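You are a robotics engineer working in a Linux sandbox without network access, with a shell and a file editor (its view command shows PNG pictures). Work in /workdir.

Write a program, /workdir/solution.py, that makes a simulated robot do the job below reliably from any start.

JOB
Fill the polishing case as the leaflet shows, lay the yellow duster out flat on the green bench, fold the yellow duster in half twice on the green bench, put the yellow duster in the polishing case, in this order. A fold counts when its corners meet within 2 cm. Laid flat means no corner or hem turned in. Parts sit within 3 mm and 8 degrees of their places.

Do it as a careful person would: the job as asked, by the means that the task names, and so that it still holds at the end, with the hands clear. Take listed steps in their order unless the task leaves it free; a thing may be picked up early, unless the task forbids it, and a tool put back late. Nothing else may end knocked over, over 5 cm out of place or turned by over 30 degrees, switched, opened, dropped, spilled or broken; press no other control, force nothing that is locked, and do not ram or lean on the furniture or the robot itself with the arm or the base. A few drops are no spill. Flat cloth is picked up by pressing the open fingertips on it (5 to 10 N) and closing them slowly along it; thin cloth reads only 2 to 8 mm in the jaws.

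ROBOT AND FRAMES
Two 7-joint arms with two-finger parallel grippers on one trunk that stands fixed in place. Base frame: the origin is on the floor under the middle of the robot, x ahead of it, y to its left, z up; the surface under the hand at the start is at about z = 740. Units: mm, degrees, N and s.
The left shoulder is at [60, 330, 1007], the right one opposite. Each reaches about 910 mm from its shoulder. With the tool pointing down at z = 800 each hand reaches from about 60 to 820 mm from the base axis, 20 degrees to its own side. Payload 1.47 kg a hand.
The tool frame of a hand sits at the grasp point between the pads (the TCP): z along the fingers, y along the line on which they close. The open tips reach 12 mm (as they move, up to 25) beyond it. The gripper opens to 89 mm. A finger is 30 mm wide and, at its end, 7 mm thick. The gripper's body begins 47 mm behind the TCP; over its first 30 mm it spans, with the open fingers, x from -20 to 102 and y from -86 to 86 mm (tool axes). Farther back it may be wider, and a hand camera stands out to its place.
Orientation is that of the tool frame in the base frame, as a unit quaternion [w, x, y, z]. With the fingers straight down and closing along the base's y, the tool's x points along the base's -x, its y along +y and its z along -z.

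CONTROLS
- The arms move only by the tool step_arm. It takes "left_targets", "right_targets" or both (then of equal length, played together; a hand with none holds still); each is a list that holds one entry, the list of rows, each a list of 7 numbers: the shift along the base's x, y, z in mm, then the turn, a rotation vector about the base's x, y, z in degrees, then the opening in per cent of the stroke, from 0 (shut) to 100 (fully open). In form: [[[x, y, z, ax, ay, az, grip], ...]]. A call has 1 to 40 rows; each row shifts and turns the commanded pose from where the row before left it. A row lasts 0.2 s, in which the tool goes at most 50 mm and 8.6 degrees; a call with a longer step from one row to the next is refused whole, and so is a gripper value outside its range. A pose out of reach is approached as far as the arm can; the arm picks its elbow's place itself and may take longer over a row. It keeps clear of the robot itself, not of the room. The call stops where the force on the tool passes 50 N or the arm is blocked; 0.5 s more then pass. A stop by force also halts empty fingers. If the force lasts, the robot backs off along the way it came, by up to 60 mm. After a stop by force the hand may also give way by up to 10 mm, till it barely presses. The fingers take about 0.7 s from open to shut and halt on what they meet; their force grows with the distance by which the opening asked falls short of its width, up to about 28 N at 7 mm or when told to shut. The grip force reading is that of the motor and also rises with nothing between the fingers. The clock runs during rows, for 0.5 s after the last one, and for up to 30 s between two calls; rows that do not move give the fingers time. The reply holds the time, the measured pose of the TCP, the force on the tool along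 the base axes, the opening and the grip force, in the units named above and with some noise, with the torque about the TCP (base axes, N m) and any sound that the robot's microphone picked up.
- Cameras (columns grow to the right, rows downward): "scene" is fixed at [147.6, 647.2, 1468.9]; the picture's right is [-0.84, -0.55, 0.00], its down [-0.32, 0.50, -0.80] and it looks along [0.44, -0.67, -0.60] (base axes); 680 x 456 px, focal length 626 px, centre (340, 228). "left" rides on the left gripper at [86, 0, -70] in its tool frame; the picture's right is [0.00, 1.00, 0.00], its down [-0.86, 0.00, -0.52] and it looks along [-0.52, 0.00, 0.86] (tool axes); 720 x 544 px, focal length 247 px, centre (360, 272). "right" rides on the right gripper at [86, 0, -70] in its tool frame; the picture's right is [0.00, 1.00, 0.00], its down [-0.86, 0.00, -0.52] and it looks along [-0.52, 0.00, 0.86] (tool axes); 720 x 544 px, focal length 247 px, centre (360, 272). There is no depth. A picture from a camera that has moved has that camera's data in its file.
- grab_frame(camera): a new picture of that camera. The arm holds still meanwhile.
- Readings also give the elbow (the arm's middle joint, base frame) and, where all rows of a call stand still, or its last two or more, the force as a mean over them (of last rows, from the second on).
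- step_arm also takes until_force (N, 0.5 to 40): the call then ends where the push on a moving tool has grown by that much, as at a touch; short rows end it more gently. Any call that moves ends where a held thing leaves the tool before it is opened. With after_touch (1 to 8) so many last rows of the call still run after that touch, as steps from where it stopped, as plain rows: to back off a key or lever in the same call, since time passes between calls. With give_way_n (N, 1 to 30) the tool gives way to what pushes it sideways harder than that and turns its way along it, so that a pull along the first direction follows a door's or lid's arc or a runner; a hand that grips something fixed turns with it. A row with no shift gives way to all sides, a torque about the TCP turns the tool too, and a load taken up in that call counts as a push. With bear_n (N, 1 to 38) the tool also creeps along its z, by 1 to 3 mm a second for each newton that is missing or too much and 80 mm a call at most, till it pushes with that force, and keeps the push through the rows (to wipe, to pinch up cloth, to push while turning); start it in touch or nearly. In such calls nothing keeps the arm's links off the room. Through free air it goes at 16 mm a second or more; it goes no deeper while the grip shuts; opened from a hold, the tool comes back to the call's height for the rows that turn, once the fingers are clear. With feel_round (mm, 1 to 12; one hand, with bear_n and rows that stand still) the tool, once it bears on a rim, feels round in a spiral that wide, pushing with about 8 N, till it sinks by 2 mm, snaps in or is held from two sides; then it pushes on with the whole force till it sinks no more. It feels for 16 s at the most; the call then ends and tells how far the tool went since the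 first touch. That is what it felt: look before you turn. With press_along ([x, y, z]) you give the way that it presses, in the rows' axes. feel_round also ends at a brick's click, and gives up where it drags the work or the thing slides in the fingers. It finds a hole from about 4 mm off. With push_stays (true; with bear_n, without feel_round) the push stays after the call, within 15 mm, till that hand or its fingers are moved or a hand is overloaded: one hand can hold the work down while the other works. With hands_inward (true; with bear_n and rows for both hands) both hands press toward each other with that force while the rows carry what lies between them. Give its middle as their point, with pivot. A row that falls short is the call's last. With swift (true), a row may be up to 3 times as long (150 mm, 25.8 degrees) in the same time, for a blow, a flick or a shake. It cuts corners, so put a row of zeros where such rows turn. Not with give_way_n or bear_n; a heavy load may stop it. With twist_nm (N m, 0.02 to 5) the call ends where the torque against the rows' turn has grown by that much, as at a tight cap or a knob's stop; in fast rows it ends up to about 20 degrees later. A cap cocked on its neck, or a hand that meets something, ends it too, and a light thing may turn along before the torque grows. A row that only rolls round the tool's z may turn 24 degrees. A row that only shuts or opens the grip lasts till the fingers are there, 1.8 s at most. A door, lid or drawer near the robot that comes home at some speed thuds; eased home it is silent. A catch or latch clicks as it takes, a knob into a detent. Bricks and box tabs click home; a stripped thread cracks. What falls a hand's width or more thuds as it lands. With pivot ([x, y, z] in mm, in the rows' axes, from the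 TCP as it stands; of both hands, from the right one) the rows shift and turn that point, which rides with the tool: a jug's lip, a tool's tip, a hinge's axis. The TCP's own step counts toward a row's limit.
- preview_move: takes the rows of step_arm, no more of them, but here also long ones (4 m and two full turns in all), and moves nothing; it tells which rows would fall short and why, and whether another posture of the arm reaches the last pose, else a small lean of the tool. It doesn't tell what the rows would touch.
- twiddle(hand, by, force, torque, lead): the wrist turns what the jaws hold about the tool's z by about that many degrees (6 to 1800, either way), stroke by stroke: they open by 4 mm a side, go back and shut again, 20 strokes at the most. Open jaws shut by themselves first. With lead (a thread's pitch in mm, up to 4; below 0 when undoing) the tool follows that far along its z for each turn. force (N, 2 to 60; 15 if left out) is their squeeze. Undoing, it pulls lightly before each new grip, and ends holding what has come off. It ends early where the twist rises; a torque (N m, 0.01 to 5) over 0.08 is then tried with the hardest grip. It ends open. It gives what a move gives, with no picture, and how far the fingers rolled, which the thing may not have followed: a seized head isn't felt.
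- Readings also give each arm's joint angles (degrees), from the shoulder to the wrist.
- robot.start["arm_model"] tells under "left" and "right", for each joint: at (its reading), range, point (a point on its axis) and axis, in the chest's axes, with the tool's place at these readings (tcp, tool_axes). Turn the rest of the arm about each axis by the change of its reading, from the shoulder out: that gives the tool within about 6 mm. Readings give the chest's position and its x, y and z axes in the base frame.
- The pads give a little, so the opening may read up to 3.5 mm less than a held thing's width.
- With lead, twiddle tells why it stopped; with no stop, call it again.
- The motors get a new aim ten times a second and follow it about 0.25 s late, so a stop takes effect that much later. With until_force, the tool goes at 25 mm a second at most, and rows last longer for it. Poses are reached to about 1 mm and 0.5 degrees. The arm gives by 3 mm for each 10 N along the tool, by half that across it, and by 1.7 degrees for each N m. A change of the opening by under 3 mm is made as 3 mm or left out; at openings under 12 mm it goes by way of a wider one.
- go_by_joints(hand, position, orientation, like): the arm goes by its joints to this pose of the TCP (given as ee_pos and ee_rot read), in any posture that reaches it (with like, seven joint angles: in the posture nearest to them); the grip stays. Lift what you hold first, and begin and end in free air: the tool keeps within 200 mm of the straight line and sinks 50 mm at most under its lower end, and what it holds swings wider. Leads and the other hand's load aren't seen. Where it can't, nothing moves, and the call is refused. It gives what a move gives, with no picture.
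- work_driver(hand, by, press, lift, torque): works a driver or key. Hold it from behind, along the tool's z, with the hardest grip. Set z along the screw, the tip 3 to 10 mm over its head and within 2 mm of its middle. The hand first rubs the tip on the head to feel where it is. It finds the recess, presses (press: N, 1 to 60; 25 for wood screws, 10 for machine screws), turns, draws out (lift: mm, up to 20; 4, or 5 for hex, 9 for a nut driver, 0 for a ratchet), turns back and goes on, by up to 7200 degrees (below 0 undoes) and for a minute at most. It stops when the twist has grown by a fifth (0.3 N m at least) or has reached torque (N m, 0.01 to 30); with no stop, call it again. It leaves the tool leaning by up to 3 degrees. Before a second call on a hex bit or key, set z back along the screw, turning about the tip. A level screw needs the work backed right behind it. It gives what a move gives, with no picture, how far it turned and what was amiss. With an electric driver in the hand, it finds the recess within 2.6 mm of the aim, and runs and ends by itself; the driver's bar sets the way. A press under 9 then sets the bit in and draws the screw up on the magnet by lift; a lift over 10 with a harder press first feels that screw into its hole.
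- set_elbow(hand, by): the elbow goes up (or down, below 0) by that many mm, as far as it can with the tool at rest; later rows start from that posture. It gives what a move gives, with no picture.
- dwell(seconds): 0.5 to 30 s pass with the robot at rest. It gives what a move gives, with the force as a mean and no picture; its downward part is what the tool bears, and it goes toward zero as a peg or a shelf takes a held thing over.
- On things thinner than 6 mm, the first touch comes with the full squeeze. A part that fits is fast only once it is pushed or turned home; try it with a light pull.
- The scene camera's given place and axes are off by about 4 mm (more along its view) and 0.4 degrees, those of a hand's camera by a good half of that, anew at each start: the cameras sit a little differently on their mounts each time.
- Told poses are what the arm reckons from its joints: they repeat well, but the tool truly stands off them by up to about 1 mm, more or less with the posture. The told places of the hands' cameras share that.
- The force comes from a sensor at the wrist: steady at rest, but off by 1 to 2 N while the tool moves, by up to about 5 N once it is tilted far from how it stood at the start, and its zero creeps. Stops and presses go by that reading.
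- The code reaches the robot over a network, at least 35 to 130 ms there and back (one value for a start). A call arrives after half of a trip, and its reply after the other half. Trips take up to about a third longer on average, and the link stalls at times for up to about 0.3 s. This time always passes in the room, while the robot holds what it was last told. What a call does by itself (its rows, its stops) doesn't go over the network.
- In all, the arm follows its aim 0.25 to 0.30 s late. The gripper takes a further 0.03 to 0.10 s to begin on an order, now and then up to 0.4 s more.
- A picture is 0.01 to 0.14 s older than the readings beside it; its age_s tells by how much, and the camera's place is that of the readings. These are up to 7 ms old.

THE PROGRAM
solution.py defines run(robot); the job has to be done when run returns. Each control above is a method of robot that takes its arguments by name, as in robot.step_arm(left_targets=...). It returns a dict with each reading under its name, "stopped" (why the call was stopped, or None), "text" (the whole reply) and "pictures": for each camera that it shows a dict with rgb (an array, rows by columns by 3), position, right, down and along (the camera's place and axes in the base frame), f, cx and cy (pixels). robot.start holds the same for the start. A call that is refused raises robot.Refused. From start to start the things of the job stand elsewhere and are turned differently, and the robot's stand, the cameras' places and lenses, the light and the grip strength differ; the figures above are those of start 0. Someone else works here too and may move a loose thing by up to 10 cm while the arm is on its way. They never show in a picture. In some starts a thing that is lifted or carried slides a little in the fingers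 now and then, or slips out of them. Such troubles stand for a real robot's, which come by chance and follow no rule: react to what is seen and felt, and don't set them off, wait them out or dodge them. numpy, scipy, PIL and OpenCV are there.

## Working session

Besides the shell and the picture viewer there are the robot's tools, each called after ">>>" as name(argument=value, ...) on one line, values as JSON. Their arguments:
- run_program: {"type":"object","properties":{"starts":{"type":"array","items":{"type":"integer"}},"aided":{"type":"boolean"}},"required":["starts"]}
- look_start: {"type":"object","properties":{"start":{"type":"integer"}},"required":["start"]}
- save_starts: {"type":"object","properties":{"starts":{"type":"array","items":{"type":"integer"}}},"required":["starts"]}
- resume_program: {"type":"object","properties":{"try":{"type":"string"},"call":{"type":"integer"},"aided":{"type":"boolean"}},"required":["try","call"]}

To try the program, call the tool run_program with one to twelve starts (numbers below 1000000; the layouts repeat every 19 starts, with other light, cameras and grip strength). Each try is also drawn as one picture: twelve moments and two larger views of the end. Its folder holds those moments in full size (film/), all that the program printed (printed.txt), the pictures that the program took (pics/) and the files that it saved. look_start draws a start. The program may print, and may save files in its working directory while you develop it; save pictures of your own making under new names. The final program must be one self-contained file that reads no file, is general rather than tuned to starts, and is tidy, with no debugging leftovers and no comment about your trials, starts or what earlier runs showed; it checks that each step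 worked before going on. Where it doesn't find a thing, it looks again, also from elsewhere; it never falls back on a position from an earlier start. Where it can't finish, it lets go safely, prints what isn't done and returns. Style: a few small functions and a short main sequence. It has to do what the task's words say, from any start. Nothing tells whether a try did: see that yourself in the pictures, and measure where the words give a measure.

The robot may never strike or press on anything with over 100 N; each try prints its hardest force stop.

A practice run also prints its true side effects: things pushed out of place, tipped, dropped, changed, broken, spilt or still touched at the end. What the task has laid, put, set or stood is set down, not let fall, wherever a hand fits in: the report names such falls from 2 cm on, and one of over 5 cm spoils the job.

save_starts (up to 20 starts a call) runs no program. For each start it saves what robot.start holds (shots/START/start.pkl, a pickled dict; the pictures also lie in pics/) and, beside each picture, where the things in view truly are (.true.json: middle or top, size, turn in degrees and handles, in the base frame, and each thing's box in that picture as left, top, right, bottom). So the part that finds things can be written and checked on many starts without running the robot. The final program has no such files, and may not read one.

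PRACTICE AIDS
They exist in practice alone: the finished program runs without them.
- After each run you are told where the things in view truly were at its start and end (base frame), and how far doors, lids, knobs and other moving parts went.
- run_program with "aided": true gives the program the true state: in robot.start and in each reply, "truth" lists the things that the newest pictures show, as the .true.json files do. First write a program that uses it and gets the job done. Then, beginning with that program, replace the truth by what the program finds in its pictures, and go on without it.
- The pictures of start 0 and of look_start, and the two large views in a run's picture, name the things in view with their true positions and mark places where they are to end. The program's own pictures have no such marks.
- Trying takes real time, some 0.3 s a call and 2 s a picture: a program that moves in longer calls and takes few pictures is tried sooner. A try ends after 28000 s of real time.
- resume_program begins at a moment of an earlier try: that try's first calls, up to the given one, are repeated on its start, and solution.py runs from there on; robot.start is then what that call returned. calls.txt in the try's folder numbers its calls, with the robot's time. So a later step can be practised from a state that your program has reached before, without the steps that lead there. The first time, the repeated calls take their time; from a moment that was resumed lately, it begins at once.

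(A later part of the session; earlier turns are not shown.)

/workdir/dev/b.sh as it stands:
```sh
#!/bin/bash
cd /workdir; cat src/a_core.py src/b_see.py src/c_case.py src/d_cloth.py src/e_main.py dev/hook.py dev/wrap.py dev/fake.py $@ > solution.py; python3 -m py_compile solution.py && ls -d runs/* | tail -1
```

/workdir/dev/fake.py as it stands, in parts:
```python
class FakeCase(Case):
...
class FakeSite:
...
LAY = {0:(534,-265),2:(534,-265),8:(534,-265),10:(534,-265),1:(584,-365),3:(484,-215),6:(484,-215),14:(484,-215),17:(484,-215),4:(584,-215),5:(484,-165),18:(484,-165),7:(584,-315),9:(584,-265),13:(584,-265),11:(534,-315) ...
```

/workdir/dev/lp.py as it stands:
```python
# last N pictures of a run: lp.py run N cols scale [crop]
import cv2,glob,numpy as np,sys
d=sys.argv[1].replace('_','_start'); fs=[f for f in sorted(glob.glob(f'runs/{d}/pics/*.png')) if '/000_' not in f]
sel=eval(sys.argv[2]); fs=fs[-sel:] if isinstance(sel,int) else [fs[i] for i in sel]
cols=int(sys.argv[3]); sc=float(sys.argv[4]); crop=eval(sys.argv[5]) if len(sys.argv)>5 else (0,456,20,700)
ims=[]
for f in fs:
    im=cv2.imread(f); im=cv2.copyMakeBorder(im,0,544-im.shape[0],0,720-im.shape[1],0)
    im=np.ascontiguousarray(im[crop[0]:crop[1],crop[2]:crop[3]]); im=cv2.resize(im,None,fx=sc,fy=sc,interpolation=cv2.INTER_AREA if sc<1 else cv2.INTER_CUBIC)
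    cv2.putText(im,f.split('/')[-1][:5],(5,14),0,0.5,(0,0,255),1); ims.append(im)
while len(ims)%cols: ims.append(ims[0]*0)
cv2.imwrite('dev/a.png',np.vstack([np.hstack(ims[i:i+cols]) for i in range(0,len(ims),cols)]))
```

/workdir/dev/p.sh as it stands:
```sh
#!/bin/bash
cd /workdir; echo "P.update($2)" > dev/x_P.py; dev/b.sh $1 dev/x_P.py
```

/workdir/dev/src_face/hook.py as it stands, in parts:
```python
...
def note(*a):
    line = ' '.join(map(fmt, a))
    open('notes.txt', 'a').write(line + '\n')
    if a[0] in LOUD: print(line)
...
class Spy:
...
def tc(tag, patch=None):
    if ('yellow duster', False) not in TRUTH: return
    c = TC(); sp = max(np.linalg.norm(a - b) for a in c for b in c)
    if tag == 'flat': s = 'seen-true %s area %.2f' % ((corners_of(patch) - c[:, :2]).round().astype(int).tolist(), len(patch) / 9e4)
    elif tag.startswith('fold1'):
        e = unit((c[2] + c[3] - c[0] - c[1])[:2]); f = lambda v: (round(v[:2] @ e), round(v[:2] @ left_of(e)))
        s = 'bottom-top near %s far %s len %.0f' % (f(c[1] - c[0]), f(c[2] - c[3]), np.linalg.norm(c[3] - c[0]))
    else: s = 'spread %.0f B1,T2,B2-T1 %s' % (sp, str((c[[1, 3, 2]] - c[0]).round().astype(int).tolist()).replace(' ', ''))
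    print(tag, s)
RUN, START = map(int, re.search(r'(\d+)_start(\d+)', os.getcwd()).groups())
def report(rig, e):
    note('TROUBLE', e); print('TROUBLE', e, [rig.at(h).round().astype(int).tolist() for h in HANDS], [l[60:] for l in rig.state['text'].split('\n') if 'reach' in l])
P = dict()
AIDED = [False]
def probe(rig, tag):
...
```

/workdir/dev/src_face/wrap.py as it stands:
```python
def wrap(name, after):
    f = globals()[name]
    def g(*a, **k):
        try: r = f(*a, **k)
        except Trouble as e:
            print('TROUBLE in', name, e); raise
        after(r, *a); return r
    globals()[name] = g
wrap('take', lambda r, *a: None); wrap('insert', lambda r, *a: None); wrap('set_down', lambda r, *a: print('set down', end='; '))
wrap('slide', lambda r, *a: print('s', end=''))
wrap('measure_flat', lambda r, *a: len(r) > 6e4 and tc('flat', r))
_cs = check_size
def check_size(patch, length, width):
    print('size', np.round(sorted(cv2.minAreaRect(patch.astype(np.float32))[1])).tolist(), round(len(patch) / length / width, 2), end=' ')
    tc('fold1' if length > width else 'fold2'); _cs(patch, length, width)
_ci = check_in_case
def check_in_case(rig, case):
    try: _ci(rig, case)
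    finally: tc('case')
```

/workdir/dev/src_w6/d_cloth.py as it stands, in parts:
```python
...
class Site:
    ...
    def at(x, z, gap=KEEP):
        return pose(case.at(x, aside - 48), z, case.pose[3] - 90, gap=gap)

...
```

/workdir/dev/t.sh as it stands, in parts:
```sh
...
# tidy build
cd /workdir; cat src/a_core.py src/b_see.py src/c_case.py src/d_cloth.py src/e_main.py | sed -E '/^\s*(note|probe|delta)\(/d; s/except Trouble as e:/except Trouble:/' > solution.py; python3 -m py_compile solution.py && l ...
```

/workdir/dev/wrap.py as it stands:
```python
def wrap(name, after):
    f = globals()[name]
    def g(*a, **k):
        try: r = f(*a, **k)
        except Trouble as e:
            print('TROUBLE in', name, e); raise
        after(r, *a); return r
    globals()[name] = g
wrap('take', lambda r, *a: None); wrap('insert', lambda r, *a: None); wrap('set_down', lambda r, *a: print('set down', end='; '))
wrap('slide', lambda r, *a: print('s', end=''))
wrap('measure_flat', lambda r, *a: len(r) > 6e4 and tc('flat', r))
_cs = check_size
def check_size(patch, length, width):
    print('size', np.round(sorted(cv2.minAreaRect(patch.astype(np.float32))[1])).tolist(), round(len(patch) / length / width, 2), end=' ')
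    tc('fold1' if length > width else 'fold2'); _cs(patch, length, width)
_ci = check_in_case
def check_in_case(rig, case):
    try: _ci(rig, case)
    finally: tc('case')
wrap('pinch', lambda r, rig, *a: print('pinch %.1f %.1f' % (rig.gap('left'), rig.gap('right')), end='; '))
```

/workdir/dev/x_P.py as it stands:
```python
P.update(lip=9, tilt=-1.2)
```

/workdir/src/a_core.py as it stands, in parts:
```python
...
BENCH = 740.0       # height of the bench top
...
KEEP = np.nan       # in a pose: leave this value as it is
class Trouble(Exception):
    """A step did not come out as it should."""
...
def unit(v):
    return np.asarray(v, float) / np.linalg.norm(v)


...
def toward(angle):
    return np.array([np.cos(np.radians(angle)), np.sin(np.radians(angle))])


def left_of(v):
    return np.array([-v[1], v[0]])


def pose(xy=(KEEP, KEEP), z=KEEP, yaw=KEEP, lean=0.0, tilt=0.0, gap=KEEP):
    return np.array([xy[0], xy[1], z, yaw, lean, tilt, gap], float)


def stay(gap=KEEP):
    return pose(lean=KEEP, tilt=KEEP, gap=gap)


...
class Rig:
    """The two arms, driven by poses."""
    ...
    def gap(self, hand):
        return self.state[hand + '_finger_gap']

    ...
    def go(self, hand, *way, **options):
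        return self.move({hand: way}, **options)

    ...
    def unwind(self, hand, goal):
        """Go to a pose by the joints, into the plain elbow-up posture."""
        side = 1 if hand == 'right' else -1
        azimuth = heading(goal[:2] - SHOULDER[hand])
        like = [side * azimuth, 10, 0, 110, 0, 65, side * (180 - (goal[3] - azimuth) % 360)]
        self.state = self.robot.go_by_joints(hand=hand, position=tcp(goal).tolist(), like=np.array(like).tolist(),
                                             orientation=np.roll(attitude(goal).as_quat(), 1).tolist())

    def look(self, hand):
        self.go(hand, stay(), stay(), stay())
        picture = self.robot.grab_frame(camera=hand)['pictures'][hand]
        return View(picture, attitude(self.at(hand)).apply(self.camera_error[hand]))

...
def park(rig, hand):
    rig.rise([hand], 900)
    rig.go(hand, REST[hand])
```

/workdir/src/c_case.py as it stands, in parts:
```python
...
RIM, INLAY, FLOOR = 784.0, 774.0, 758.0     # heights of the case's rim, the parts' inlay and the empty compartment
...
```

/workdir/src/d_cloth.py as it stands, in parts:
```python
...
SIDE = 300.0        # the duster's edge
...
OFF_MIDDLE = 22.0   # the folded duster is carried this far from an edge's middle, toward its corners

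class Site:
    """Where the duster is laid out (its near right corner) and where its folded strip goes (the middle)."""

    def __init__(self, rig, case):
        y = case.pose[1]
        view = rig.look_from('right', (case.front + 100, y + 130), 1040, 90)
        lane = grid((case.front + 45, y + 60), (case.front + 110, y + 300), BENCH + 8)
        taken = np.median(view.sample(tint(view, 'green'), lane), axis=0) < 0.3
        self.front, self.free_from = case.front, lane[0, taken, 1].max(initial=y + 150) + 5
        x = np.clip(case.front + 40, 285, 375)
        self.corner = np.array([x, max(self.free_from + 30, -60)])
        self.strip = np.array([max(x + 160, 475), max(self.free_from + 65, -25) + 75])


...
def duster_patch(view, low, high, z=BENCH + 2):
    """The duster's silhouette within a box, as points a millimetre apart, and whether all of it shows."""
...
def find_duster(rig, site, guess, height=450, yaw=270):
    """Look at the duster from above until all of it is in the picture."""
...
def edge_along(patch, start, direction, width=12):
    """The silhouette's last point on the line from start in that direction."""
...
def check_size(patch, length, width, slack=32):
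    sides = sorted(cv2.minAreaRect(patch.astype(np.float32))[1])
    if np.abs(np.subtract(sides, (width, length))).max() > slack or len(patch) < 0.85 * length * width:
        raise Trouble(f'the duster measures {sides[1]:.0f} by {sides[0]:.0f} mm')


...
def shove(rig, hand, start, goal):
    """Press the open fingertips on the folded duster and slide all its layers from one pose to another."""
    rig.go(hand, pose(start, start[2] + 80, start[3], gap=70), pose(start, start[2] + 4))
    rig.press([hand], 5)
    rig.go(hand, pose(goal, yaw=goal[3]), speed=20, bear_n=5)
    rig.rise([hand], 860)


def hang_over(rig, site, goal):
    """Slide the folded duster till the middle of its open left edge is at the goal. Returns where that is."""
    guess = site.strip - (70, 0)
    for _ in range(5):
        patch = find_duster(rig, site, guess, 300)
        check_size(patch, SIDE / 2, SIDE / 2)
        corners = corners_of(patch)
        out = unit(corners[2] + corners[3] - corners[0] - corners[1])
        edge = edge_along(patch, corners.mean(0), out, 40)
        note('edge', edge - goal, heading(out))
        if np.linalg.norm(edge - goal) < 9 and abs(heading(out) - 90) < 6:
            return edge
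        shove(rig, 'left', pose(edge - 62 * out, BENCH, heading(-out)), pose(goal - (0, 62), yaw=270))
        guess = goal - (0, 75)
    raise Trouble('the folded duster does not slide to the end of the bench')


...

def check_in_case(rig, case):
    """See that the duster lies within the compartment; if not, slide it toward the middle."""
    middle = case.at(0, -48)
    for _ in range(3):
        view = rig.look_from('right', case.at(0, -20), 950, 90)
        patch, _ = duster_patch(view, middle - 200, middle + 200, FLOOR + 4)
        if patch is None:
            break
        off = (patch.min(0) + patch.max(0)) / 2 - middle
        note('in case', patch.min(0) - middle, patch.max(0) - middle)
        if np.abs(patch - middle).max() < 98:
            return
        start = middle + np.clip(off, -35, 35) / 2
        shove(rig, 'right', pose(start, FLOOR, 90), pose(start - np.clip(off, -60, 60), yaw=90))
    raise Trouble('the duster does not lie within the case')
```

```bash
cd /workdir; cp dev/src_face/[a-e]_*.py src/; python3 - <<'E'
p='src/d_cloth.py'; s=open(p).read()
a=s.index("def hang_over("); b=s.index("def check_in_case(")
new='''def hang_over(rig, site, length, facing, goal, turned):
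    """Slide the folded duster till the edge that faces about this way has its middle at the goal and is so turned."""
    for _ in range(6):
        patch = find_duster(rig, site, 200 + 0.67 * length)
        check_size(patch, length, SIDE / 2)
        middle, _, angle = cv2.minAreaRect(patch.astype(np.float32))
        facing += (angle - facing + 45) % 90 - 45
        edge = edge_along(patch, np.array(middle), toward(facing), 40)
        note('edge', edge - goal, facing)
        if np.linalg.norm(edge - goal) < 14 and abs(facing - turned) < 6:
            return edge, facing
        inset = 0.41 * length
        shove(rig, 'left', pose(edge - inset * toward(facing), BENCH, facing),
              pose(goal - inset * toward(turned) + 6 * unit(goal - edge), yaw=turned))
        site.duster, facing = goal - toward(turned) * length / 2, turned
    raise Trouble('the folded duster does not slide to the end of the bench')


def slanted(xy, z, tilt, facing, gap=KEEP):
    """The left hand's pose at an edge that faces this way; the hand's body stays on the robot's side."""
    return pose(xy, z, facing + 90, facing - ASLANT, tilt, gap)


def take_edge(rig, grip, facing):
    """Come in level beside the bench and take all layers of the overhanging edge by their faces."""
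    back = toward(ASLANT)
    rig.unwind('left', slanted(grip + 88 * back, 860, 50, facing))
    rig.go('left', slanted(grip + 55 * back, BENCH + 5, 82, facing, 60), stay(), speed=30)
    if rig.go('left', slanted(grip, BENCH - 2, 82, facing), until_force=8):
        raise Trouble('there is no room beside the bench')
    rig.go('left', *[stay(gap) for gap in (45, 30, 15, 0, 0)])
    probe(rig, 'shut')
    if not 1 < rig.gap('left') < 8:
        rig.go('left', stay(60), stay(), slanted(grip + 55 * back, BENCH + 5, 82, facing))
        raise Trouble('the fingers did not get the folded duster')


def fold_second(rig, site):
    """Take the strip's left end where it stands out over the bench's end, and lay it over on the other end."""
    edge, facing = hang_over(rig, site, SIDE, 90, site.end + (62, 38), ASLANT)
    out, near = toward(facing), left_of(toward(facing))
    depth = (edge[1] - site.end[1] - 10) / out[1]
    take_edge(rig, edge - depth * out, facing)
    tail = edge - (SIDE - 3) * out

    def over(short, height, tilt, gap=KEEP):
        return slanted(tail + (depth + short) * out, BENCH + height, tilt, facing, gap)

    rig.go('left', over(230, 28, 68), over(192, 76, 42), over(120, 104, 0), over(75, 92, -20), speed=12)
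    patch, _ = duster_patch(rig.look('left'), tail - 120, tail + 120)
    probe(rig, 'hang')
    slid = (edge_along(patch, tail, -out, 40) - tail) @ out, (edge_along(patch, tail + 25 * out, near) - tail) @ near - 79
    note('slid', slid)
    tail += np.clip(slid, -25, 25) @ (out, near)
    rig.go('left', over(36, 58, -36), over(12, 29, -42), over(P['s'], 16, -42), speed=12)
    probe(rig, 'laid')
    rig.go('left', over(P['s'] + 4, 21, -42, 16), over(P['s'] + 4, 21, -42), over(-34, 51, -42), over(-50, 120, -42), speed=8)
    site.duster = tail + 75 * out


def take_packet(rig, site):
    """Turn the twice folded duster's open side to the bench's end, take it there and lift it."""
    edge, _ = hang_over(rig, site, SIDE / 2, site.open_side, site.end + (73, 38), 90)
    grip = np.array([edge[0] - OFF_MIDDLE, site.end[1] + 10])
    take_edge(rig, grip, 90)
    rig.go('left', slanted(grip, 770, 70, 90), slanted(grip + (5, -20), 840, 50, 90),
           slanted(grip + (40, -45), 920, 42, 90), speed=15)
    rig.go('left', slanted((480, min(grip[1] - 100, 300)), 920, 42, 90), speed=30)      # wide of the shoulder


def put_in_case(rig, case):
    """Trail the hanging packet out over the compartment's floor, and draw the fingers off it."""
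    def over(left, height, gap=KEEP):
        return slanted(case.at(5 - OFF_MIDDLE, -48 - left), FLOOR + height, 42, 90, gap) + np.eye(7)[3] * (case.pose[3] - 180)

    rig.go('left', over(-40, 185), speed=30)
    rig.go('left', over(-54, 155), over(-46, 122), over(-16, 88), over(15, 52), over(35, 28), over(45, 16), speed=12)
    probe(rig, 'laid')
    rig.go('left', over(41, 21, 16), over(41, 21), over(79, 51), over(95, 120), speed=8)
    park(rig, 'left')


'''
s=s[:a]+new+s[b:]
s=s.replace("\n\n\nclass Site:","\nASLANT = 114.0      # heading from the left hand's fingertips to its wrist when it is level at the bench's end\nOFF_MIDDLE = 22.0   # the folded duster is carried this far from an edge's middle, toward its corners\n\n\nclass Site:",1)
s=s.replace("    site.duster = tail + 75 * out\n","    site.duster, site.open_side = tail + 75 * out, facing + 90\n")
open(p,'w').write(s)
E
cat > dev/x_4.py <<'E'
def run(robot):
    rig = Rig(Spy(robot)); AIDED[0] = 'truth' in robot.start
    case = FakeCase(*LAY[START % 19]); site = FakeSite(case)
    site.end = np.array([case.pose[0] - 226, case.pose[1] + 723]); site.duster = site.corner + (185, 150)
    try:
        fold_second(rig, site)
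        take_packet(rig, site)
        put_in_case(rig, case)
        check_in_case(rig, case)
    except (Trouble, robot.Refused) as e: report(rig, e)
E
python3 - <<'E'
p='/workdir/dev/hook.py'; s=open(p).read()
s=s.replace("else: s = 'spread %.0f B1,T2,B2-T1 %s' % (sp, str((c[[1, 3, 2]] - c[0]).round().astype(int).tolist()).replace(' ', ''))","else: s = 'spread %.0f %s' % (sp, str((c[[1, 3, 2]] - c[0]).round().astype(int).tolist()).replace(' ', ''))")
s=s.replace("'bottom-top near %s far %s len %.0f'","'B-T %s %s %.0f'")
open(p,'w').write(s)
E
dev/p.sh dev/x_4.py "s=2"; for r in 191_start54 191_start62 191_start77 191_start26 188_start40; do t=$(grep " park" runs/$r/joints.txt | awk -v T=$(grep " fold_first\| both" runs/$r/joints.txt | tail -1 | cut -d' ' -f1) '$1>=T' | sed -n 2p | cut -d' ' -f1); echo $r $t $(awk -v t=$t '$2>t-0.6 && $2<t+0.6' runs/$r/calls.txt); done
```

```text
runs/195_start77
191_start54 109 48 108.6 s step_arm 49 109.4 s step_arm
191_start62 111 48 111.4 s step_arm
191_start77 112 48 112.2 s step_arm
191_start26 194 91 194.5 s step_arm
188_start40 109 48 108.9 s step_arm
```

>>> resume_program(try="191_start62", call=48, aided=true)

```text
start 62: the program crashed; ended at 111 s after 0 calls; force stops 0; side effects: none; picture: runs/196_start62/film.png
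truly, at the start (base frame, mm): white compound bar middle [340.0, -250.0, 783.0], turned -78.0 degrees; red compound bar middle [324.0, -108.0, 783.0], turned -90.0 degrees; blue compound bar middle [334.0, -201.0, 783.0], turned -146.0 degrees; hard buffing wheel middle [298.0, -312.0, 762.0], turned 99.0 degrees; yellow duster middle [607.0, 356.0, 753.0], its own corners [[511.0, 260.0, 741.0], [724.0, 306.0, 741.0], [690.0, 459.0, 741.0], [493.0, 420.0, 741.0]], 40% lying open; green bench top [645.0, -92.0, 740.0], turned -90.0 degrees; polishing case top [484.0, -117.0, 758.0], turned -90.0 degrees; polishing case middle [484.0, -165.0, 779.0], turned -90.0 degrees; polishing board middle [442.0, -165.0, 746.0], turned -90.0 degrees; polishing leaflet middle [756.0, -65.0, 873.0], turned -88.0 degrees
truly, at the end (base frame, mm): white compound bar middle [340.0, -250.0, 783.0], turned -78.0 degrees; red compound bar middle [324.0, -108.0, 783.0], turned -90.0 degrees; blue compound bar middle [334.0, -201.0, 783.0], turned -146.0 degrees; hard buffing wheel middle [298.0, -312.0, 762.0], turned 99.0 degrees; yellow duster middle [511.0, 183.0, 742.0], its own corners [[428.0, 26.0, 742.0], [439.0, 36.0, 741.0], [453.0, 338.0, 741.0], [449.0, 327.0, 742.0]], 51% lying open; green bench top [645.0, -92.0, 740.0], turned -90.0 degrees; polishing case top [484.0, -117.0, 758.0], turned -90.0 degrees; red tape gun middle [644.0, 679.0, 769.0], turned 10.0 degrees; polishing case middle [484.0, -165.0, 779.0], turned -90.0 degrees; polishing leaflet middle [756.0, -65.0, 873.0], turned -88.0 degrees
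Traceback (most recent call last):
  File "solution.py", line 986, in <module>
    wrap('pinch', lambda r, rig, *a: print('pinch %.1f %.1f' % (rig.gap('left'), rig.gap('right')), end='; '))
    ~~~~^^^^^^^^^^^^^^^^^^^^^^^^^^^^^^^^^^^^^^^^^^^^^^^^^^^^^^^^^^^^^^^^^^^^^^^^^^^^^^^^^^^^^^^^^^^^^^^^^^^^^^
  File "solution.py", line 968, in wrap
    f = globals()[name]
        ~~~~~~~~~^^^^^^
KeyError: 'pinch'
```

```bash
cd /workdir; cat runs/196*/notes.txt; python3 dev/lp.py 196_62 12 4 0.5 '(0,456,20,700)'; grep "fold_second\|take_edge" runs/196*/joints.txt | cut -d'|' -f1
```

```text
cat: 'runs/196*/notes.txt': No such file or directory
Traceback (most recent call last):
  File "/workdir/dev/lp.py", line 12, in <module>
    cv2.imwrite('dev/a.png',np.vstack([np.hstack(ims[i:i+cols]) for i in range(0,len(ims),cols)]))
                            ~~~~~~~~~^^^^^^^^^^^^^^^^^^^^^^^^^^^^^^^^^^^^^^^^^^^^^^^^^^^^^^^^^^^^
ValueError: need at least one array to concatenate
grep: runs/196*/joints.txt: No such file or directory
```

View /workdir/dev/a.png

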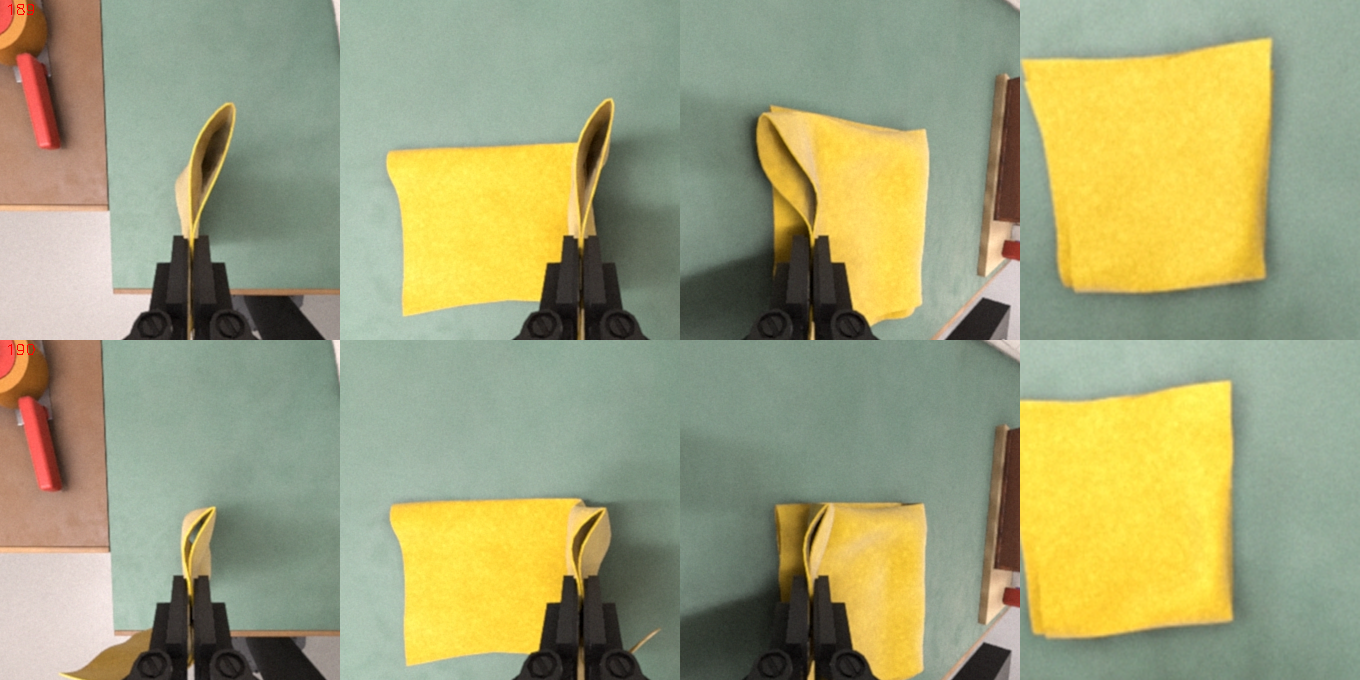

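```bash
cd /workdir; sed -i "/^wrap('pinch'/d" dev/wrap.py; dev/p.sh dev/x_4.py "s=2"
```

```text
runs/196_start62
```

>>> resume_program(try="191_start62", call=48, aided=true)

```text
start 62: the program ran to its end; ended at 239 s after 56 calls; force stops 0; side effects: none; picture: runs/197_start62/film.png
truly, at the start (base frame, mm): white compound bar middle [340.0, -250.0, 783.0], turned -78.0 degrees; red compound bar middle [324.0, -108.0, 783.0], turned -90.0 degrees; blue compound bar middle [334.0, -201.0, 783.0], turned -146.0 degrees; hard buffing wheel middle [298.0, -312.0, 762.0], turned 99.0 degrees; yellow duster middle [607.0, 356.0, 753.0], its own corners [[511.0, 260.0, 741.0], [724.0, 306.0, 741.0], [690.0, 459.0, 741.0], [493.0, 420.0, 741.0]], 40% lying open; green bench top [645.0, -92.0, 740.0], turned -90.0 degrees; polishing case top [484.0, -117.0, 758.0], turned -90.0 degrees; polishing case middle [484.0, -165.0, 779.0], turned -90.0 degrees; polishing board middle [442.0, -165.0, 746.0], turned -90.0 degrees; polishing leaflet middle [756.0, -65.0, 873.0], turned -88.0 degrees
truly, at the end (base frame, mm): white compound bar middle [340.0, -250.0, 783.0], turned -78.0 degrees; red compound bar middle [324.0, -108.0, 783.0], turned -90.0 degrees; blue compound bar middle [334.0, -201.0, 783.0], turned -146.0 degrees; hard buffing wheel middle [298.0, -312.0, 762.0], turned 99.0 degrees; yellow duster middle [490.0, -110.0, 763.0], its own corners [[413.0, -31.0, 759.0], [429.0, -36.0, 759.0], [414.0, -55.0, 764.0], [414.0, -54.0, 761.0]], 28% lying open; green bench top [645.0, -92.0, 740.0], turned -90.0 degrees; polishing case top [484.0, -117.0, 758.0], turned -90.0 degrees; polishing case middle [484.0,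 -165.0, 779.0], turned -90.0 degrees; polishing board middle [442.0, -165.0, 746.0], turned -90.0 degrees; polishing leaflet middle [756.0, -65.0, 873.0], turned -88.0 degrees
size [155.0, 317.0] 1.0 fold1 B-T (11, -10) (11, -3) 302
size [152.0, 315.0] 0.96 fold1 B-T (9, -10) (7, -3) 302
size [152.0, 314.0] 0.95 fold1 B-T (10, -10) (0, -2) 303
shut 2.4 ; hang 2.0 88.8 [[-54,-33,29],[-54,-40,17]]; laid [[6,13,-1],[8,14,24],[11,14,36]]; size [162.0, 163.0] 1.05 fold2 spread 16 [[6,13,-1],[11,8,1],[15,5,2]]
size [161.0, 164.0] 1.05 fold2 spread 30 [[13,-16,-1],[4,-1,21],[0,-3,23]]
shut 4.4 ; laid [[22,-10,-12],[7,-8,-3],[6,-10,-4]]; case spread 25 [[16,-5,0],[1,-23,2],[1,-24,5]]
```

```bash
cd /workdir; cat runs/197*/notes.txt; python3 dev/lp.py 197_62 12 4 0.5 '(0,456,20,700)'; grep "fold_second\|take_edge" runs/197*/joints.txt | cut -d'|' -f1
```

```text
edge [199.2, -263.7] 86.28
edge [12.4, -7.3] 110.94
edge [9.7, -5.8] 111.08
slid 1.24 -7.50
edge [15.2, -251.4] 203.96
edge [4.5, 0.0] 90.00
in case [-71.0, -76.0] [88.0, 92.0]
153 take_edge [307 640 748] g60.0 [-76 61 1 87 39 107 -70] 
156 take_edge [329 590 741] g60.0 [-73 56 2 99 42 100 -73] 
158 take_edge [329 590 744] g2.4 [-73 56 2 98 42 100 -73] 
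163 fold_second [403 397 851] g2.0 [-52 -14 52 149 -13 45 29] 
167 fold_second [438 326 774] g2.0 [-31 35 53 125 -58 82 80] 
171 fold_second [457 276 878] g15.9 [-29 28 61 116 -47 94 73] 
196 take_edge [282 638 748] g60.0 [-77 61 -2 88 38 109 -76] 
199 take_edge [304 591 742] g60.0 [-74 56 -1 99 41 102 -78] 
211 take_edge [304 590 744] g4.4 [-74 56 -1 99 41 102 -78] 
```

```bash
cd /workdir; ls dev src dev/src_scoop; wc -l src/*; cat src/d_cloth.py; cat src/e_main.py
```

```text
dev:
a.png
b.png
b.sh
base.py
cl.py
crop.sh
data.py
e1.py
e10.py
e11.py
e12.py
e13.py
e14.py
e15.py
e16.py
e17.py
e18.py
e19.py
e2.py
e20.py
e21.py
e22.py
e23.py
e24.py
e25.py
e26.py
e27.py
e28.py
e29.py
e3.py
e30.py
e31.py
e4.py
e5.py
e6.py
e7.py
e8.py
e9.py
ex.py
f2.py
fake.py
fold2_edge.py
fold2_mid.py
hook.py
last.sh
lib.py
lp.py
lr.py
m1.py
m2.py
m3.py
m4.py
m5.py
m_left.png
m_right.png
m_scene.png
mont.py
montage.py
p.sh
pm.py
rect.py
rp.py
side.py
src_face
src_scoop
src_w6
src_w7
src_w8
src_w9
strip.py
t.sh
tidy_v1.py
tr_E0.py
tr_Y.py
tr_Yp.py
truths.py
two.sh
u.sh
w.py
wrap.py
x.py
x_2.py
x_3.py
x_4.py
x_P.py
x_c.py
x_fold1.py
x_full.py
x_j.py
x_n.py
x_p.py
x_t.py
x_u.py
x_u_.py
x_w.py

dev/src_scoop:
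a_core.py
b_see.py
c_case.py
d_cloth.py
e_main.py

src:
a_core.py
b_see.py
c_case.py
d_cloth.py
e_main.py
  231 src/a_core.py
   82 src/b_see.py
  245 src/c_case.py
  282 src/d_cloth.py
   55 src/e_main.py
  895 total

# ---------------------------------------------------------------- the duster

SIDE = 300.0        # the duster's edge
BITE = 48.0         # length of cloth that a pinch gathers
ASLANT = 114.0      # heading from the left hand's fingertips to its wrist when it is level at the bench's end
OFF_MIDDLE = 22.0   # the folded duster is carried this far from an edge's middle, toward its corners


class Site:
    """The free part of the bench: where the duster is laid out (its near right corner), and where it lies now."""

    def __init__(self, rig, case):
        y = case.pose[1]
        view = rig.look_from('right', (case.front + 100, y + 130), 1040, 90)
        lane = grid((case.front + 45, y + 60), (case.front + 110, y + 300), BENCH + 8)
        taken = np.median(view.sample(tint(view, 'green'), lane), axis=0) < 0.3
        self.front, self.free_from = case.front, lane[0, taken, 1].max(initial=y + 150) + 5
        self.corner = np.array([np.clip(case.front + 40, 285, 375), max(self.free_from + 30, -60)])
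        self.duster = self.corner + (330, 350)


def yellow(rgb):
    """Above 0 on the duster; below 0 on the green bench, on wood and on grey things."""
    r, g, b = np.moveaxis(rgb, -1, 0)
    return (np.minimum(r, 1.7 * g - 0.7 * r) - b) / (r + g + b + 30) - 0.09


def duster_patch(view, low, high, z=BENCH + 2):
    """The duster's silhouette within a box, as points a millimetre apart, and whether all of it shows."""
    points = grid(low, high, z)
    score = view.sample(yellow(cv2.GaussianBlur(view.rgb, (0, 0), 0.7)), points, outside=-1)
    labels, _ = ndimage.label(ndimage.binary_opening(score > 0, iterations=2))
    votes = np.bincount(labels[score > 0.06], minlength=2)[1:]
    if votes.max() < 2500:
        return None, False
    patch = ndimage.binary_fill_holes(labels == votes.argmax() + 1)
    patch = ndimage.binary_dilation(patch, iterations=4, mask=patch | (score > 0))
    columns, rows = view.pixels(points[patch]).T
    height, width = view.rgb.shape[:2]
    whole = min(columns.min(), rows.min(), width - columns.max(), 0.56 * height - rows.max()) > 3
    return points[patch][:, :2], whole


def find_duster(rig, site, height=450, yaw=270):
    """Look at the duster from above until all of it is in the picture."""
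    others = [site.corner + (300, 400), site.corner + (150, 100), site.corner + (300, 200)]
    for _ in range(5):
        view = rig.look_down('left', site.duster, height, yaw)
        patch, whole = duster_patch(view, (site.front - 25, site.free_from), site.corner + (720, 620))
        if patch is None and not others:
            break
        site.duster = others.pop() if patch is None else (patch.min(0) + patch.max(0)) / 2
        if whole:
            return patch
        height = min(height + 50, 520)
    raise Trouble('the duster is not to be seen')


def corners_of(patch):
    """The four corners of a silhouette, anticlockwise from the near right one."""
    hull = cv2.approxPolyDP(cv2.convexHull(patch.astype(np.float32)), 3, True)[:, 0].astype(float)
    bulk = [np.mean(np.linalg.norm(patch - p, axis=1) < 25) * len(patch) / (np.pi * 25 ** 2) for p in hull]

    def merit(pick):
        return cv2.contourArea(hull[list(pick)].astype(np.float32)) * (1 - np.mean([bulk[i] for i in pick]))

    if len(hull) < 4:
        raise Trouble('the duster shows no four corners')
    corners = hull[list(max(itertools.combinations(range(len(hull)), 4), key=merit))]
    return np.roll(corners, -corners.sum(1).argmin(), axis=0)


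def inside(patch, corner):
    """A spot for the fingertips just inside a corner."""
    return corner + 28 * unit(patch[np.linalg.norm(patch - corner, axis=1) < 35].mean(0) - corner)


def edge_along(patch, start, direction, width=12):
    """The silhouette's last point on the line from start in that direction."""
    offsets = np.empty((0, 2)) if patch is None else patch - start
    lane = offsets[np.abs(offsets @ left_of(direction)) < width] @ direction
    if not len(lane):
        raise Trouble('the duster has lost its shape')
    return start + direction * np.sort(lane)[-min(len(lane), 6)]


def slide(rig, strokes):
    """Press the shut fingertips on the cloth and draw it from one spot to another."""
    rig.move({h: [pose(a, 860, REST[h][3], gap=0), pose(a, BENCH + 4)] for h, (a, _) in strokes.items()})
    rig.press(strokes, 4)
    rig.move({h: [pose(b)] for h, (_, b) in strokes.items()}, speed=12, bear_n=4)
    rig.rise(strokes, 860)


def lay_flat(rig, site):
    """Draw the corners out to those of a square until the duster covers all of it."""
    square = site.corner + np.array([(0, 0), (SIDE, 0), (SIDE, SIDE), (0, SIDE)])
    spots = square + 20 * np.array([(1, 1), (-1, 1), (-1, -1), (1, -1)])
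    for _ in range(12):
        patch = find_duster(rig, site)
        corners = corners_of(patch)
        off = np.linalg.norm(corners - square, axis=1)
        sides = np.linalg.norm(corners - np.roll(corners, 1, axis=0), axis=1)
        if off.max() < 14 and sides.min() > SIDE - 10 and len(patch) > 0.955 * SIDE ** 2:
            return
        grips = np.array([inside(patch, c) for c in corners])
        goals = np.where(off[:, None] < 25, grips + square - corners, spots)
        if np.linalg.norm(grips[0] - SHOULDER['right']) > 670:
            slide(rig, {'left': (grips[0], spots[0] + (60, 40))})
            site.duster = spots[0] + (170, 150)
            continue
        left, right = (3, 0) if off[[0, 3]].max() > min(15, off[[1, 2]].max()) else (2, 1)
        slide(rig, {'left': (grips[left], goals[left]), 'right': (grips[right], goals[right])})
        park(rig, 'right')
        site.duster = square.mean(0)
    raise Trouble('the duster does not lie flat')


def measure_flat(rig, site):
    """The flat duster's silhouette, freed of the left camera's offset by two opposite looks."""
    one, other = (find_duster(rig, site, 400, yaw) for yaw in (90, 270))
    rig.calibrate('left', 90, one.mean(0), other.mean(0))
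    return other + (one.mean(0) - other.mean(0)) / 2


def check_size(patch, length, width, slack=32):
    sides = sorted(cv2.minAreaRect(patch.astype(np.float32))[1])
    if np.abs(np.subtract(sides, (width, length))).max() > slack or len(patch) < 0.85 * length * width:
        raise Trouble(f'the duster measures {sides[1]:.0f} by {sides[0]:.0f} mm')


def fold_first(rig, site):
    """Pinch the flat duster up by its middle line, and trail it down with the fold away from the robot."""
    lay_flat(rig, site)
    patch = measure_flat(rig, site)
    corners = corners_of(patch)
    ends = (corners[2] + corners[3]) / 2, (corners[0] + corners[1]) / 2
    line = unit(ends[0] - ends[1])
    ends = edge_along(patch, ends[0], line) - 19 * line, edge_along(patch, ends[1], -line) + 19 * line

    def over(onward, height, gap=KEEP):
        return [pose(end - onward * left_of(line), BENCH + height, heading(-line), gap=gap) for end in ends]

    def both(*stages, **options):
        rig.move(dict(zip(HANDS, zip(*stages))), **options)

    for hand, above in zip(HANDS, over(0, 200)):
        rig.unwind(hand, above)
    both(over(0, 160, BITE), over(0, 3))
    rig.press(HANDS, 7)
    both(*[over(0, KEEP, gap) for gap in (42, 36, 30, 24, 18, 0, 0, 0)], bear_n=7)
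    probe(rig, 'pinch')
    if not all(1 < rig.gap(h) < 3.6 for h in HANDS):
        raise Trouble('the pinch did not raise one clean ridge')
    both(over(0, 165), over(-120, 165), speed=20)
    both(over(-120, 152), over(-10, 130), over(80, 60), over(110, 18), speed=30)
    both(over(110, 18, 40), speed=15)
    both(over(125, 80), over(125, 200), speed=30)
    park(rig, 'right')
    site.duster += (35, 0)


def bench_corner(rig, site):
    """The near left corner of the green top."""
    corner = np.array([site.front, site.corner[1] + 500])
    for _ in range(5):
        view = rig.look_from('left', corner + (70, -30), 950, 270)
        points = grid(corner - (40, 200), corner + (100, 55), BENCH)
        green = view.sample(tint(view, 'green'), points) > 0.4
        guess, corner = corner, np.array([points[green.mean(1) > 0.2, 0, 0].min(initial=corner[0] + 100),
                                          points[0, green.mean(0) > 0.4, 1].max(initial=corner[1] - 200)])
        if np.linalg.norm(corner - guess) < 25:
            return corner
    raise Trouble('the end of the bench is not to be seen')


def shove(rig, hand, start, goal):
    """Press the open fingertips on the folded duster and slide all its layers from one pose to another."""
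    rig.go(hand, pose(start, start[2] + 80, start[3], gap=70), pose(start, start[2] + 4))
    rig.press([hand], 5)
    rig.go(hand, pose(goal, yaw=goal[3]), speed=20, bear_n=5)
    rig.rise([hand], 860)


def hang_over(rig, site, length, facing, goal, turned):
    """Slide the folded duster till the edge that faces about this way has its middle at the goal and is so turned."""
    for _ in range(6):
        patch = find_duster(rig, site, 200 + 0.67 * length)
        check_size(patch, length, SIDE / 2)
        middle, _, angle = cv2.minAreaRect(patch.astype(np.float32))
        facing += (angle - facing + 45) % 90 - 45
        edge = edge_along(patch, np.array(middle), toward(facing), 40)
        note('edge', edge - goal, facing)
        if np.linalg.norm(edge - goal) < 14 and abs(facing - turned) < 6:
            return edge, facing
        inset = 0.41 * length
        shove(rig, 'left', pose(edge - inset * toward(facing), BENCH, facing),
              pose(goal - inset * toward(turned) + 6 * unit(goal - edge), yaw=turned))
        site.duster, facing = goal - toward(turned) * length / 2, turned
    raise Trouble('the folded duster does not slide to the end of the bench')


def slanted(xy, z, tilt, facing, gap=KEEP):
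    """The left hand's pose at an edge that faces this way; the hand's body stays on the robot's side."""
    return pose(xy, z, facing + 90, facing - ASLANT, tilt, gap)


def take_edge(rig, grip, facing):
    """Come in level beside the bench and take all layers of the overhanging edge by their faces."""
    back = toward(ASLANT)
    rig.unwind('left', slanted(grip + 88 * back, 860, 50, facing))
    rig.go('left', slanted(grip + 55 * back, BENCH + 5, 82, facing, 60), stay(), speed=30)
    if rig.go('left', slanted(grip, BENCH - 2, 82, facing), until_force=8):
        raise Trouble('there is no room beside the bench')
    rig.go('left', *[stay(gap) for gap in (45, 30, 15, 0, 0)])
    probe(rig, 'shut')
    if not 1 < rig.gap('left') < 8:
        rig.go('left', stay(60), stay(), slanted(grip + 55 * back, BENCH + 5, 82, facing))
        raise Trouble('the fingers did not get the folded duster')


def fold_second(rig, site):
    """Take the strip's left end where it stands out over the bench's end, and lay it over on the other end."""
    edge, facing = hang_over(rig, site, SIDE, 90, site.end + (62, 38), ASLANT)
    out, near = toward(facing), left_of(toward(facing))
    depth = (edge[1] - site.end[1] - 10) / out[1]
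    take_edge(rig, edge - depth * out, facing)
    tail = edge - (SIDE - 3) * out

    def over(short, height, tilt, gap=KEEP):
        return slanted(tail + (depth + short) * out, BENCH + height, tilt, facing, gap)

    rig.go('left', over(230, 28, 68), over(192, 76, 42), over(120, 104, 0), over(75, 92, -20), speed=12)
    patch, _ = duster_patch(rig.look('left'), tail - 120, tail + 120)
    probe(rig, 'hang')
    slid = (edge_along(patch, tail, -out, 40) - tail) @ out, (edge_along(patch, tail + 25 * out, near) - tail) @ near - 79
    note('slid', slid)
    tail += np.clip(slid, -25, 25) @ (out, near)
    rig.go('left', over(36, 58, -36), over(12, 29, -42), over(P['s'], 16, -42), speed=12)
    probe(rig, 'laid')
    rig.go('left', over(P['s'] + 4, 21, -42, 16), over(P['s'] + 4, 21, -42), over(-34, 51, -42), over(-50, 120, -42), speed=8)
    site.duster, site.open_side = tail + 75 * out, facing + 90


def take_packet(rig, site):
    """Turn the twice folded duster's open side to the bench's end, take it there and lift it."""
    edge, _ = hang_over(rig, site, SIDE / 2, site.open_side, site.end + (73, 38), 90)
    grip = np.array([edge[0] - OFF_MIDDLE, site.end[1] + 10])
    take_edge(rig, grip, 90)
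    rig.go('left', slanted(grip, 770, 70, 90), slanted(grip + (5, -20), 840, 50, 90),
           slanted(grip + (40, -45), 920, 42, 90), speed=15)
    rig.go('left', slanted((480, min(grip[1] - 100, 300)), 920, 42, 90), speed=30)      # wide of the shoulder


def put_in_case(rig, case):
    """Trail the hanging packet out over the compartment's floor, and draw the fingers off it."""
    def over(left, height, gap=KEEP):
        return slanted(case.at(5 - OFF_MIDDLE, -48 - left), FLOOR + height, 42, 90, gap) + np.eye(7)[3] * (case.pose[3] - 180)

    rig.go('left', over(-40, 185), speed=30)
    rig.go('left', over(-54, 155), over(-46, 122), over(-16, 88), over(15, 52), over(35, 28), over(45, 16), speed=12)
    probe(rig, 'laid')
    rig.go('left', over(41, 21, 16), over(41, 21), over(79, 51), over(95, 120), speed=8)
    park(rig, 'left')


def check_in_case(rig, case):
    """See that the duster lies within the compartment; if not, slide it toward the middle."""
    middle = case.at(0, -48)
    for _ in range(3):
        view = rig.look_from('right', case.at(0, -20), 950, 90)
        patch, _ = duster_patch(view, middle - 200, middle + 200, FLOOR + 4)
        if patch is None:
            break
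        off = (patch.min(0) + patch.max(0)) / 2 - middle
        note('in case', patch.min(0) - middle, patch.max(0) - middle)
        if np.abs(patch - middle).max() < 98:
            return
        start = middle + np.clip(off, -35, 35) / 2
        shove(rig, 'right', pose(start, FLOOR, 90), pose(start - np.clip(off, -60, 60), yaw=90))
    raise Trouble('the duster does not lie within the case')


# ---------------------------------------------------------------- the job

def let_go(rig):
    """Lower whatever is still held, open the hands and take them clear."""
    for hand in HANDS:
        try:
            if rig.asked[hand] == 0 and rig.gap(hand) > 1:
                rig.go(hand, pose(z=BENCH + 12, lean=KEEP, tilt=KEEP), until_force=4)
            rig.go(hand, stay(rig.gap(hand) + 25), stay())
            rig.rise([hand], 940)
        except (Trouble, rig.robot.Refused):
            continue


def attempt(step, rig, *things):
    """Do a step that checks itself, and begin it anew where it goes wrong."""
    for _ in range(3):
        try:
            return step(rig, *things)
        except Trouble as e:
            note('TROUBLE', e)
            let_go(rig)
            for hand in HANDS:
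                park(rig, hand)
    return step(rig, *things)


def run(robot):
    rig = Rig(robot)
    steps = ['fill the case', 'lay the duster flat', 'fold it twice', 'put it in the case']
    try:
        for hand in HANDS:
            rig.unwind(hand, REST[hand])
        case = Case(rig)
        fill_case(rig, case)
        steps.pop(0)
        site = Site(rig, case)
        park(rig, 'right')
        lay_flat(rig, site)
        steps.pop(0)
        attempt(fold_first, rig, site)
        site.end = bench_corner(rig, site)
        attempt(fold_second, rig, site)
        steps.pop(0)
        case.measure(rig, rig.look_from('right', case.at(*PLACES['red']), OVER, 90))
        park(rig, 'right')
        attempt(take_packet, rig, site)
        put_in_case(rig, case)
        check_in_case(rig, case)
        park(rig, 'right')
    except (Trouble, robot.Refused) as trouble:
        let_go(rig)
        print(f'Not done: {", ".join(steps)} ({trouble})')
```

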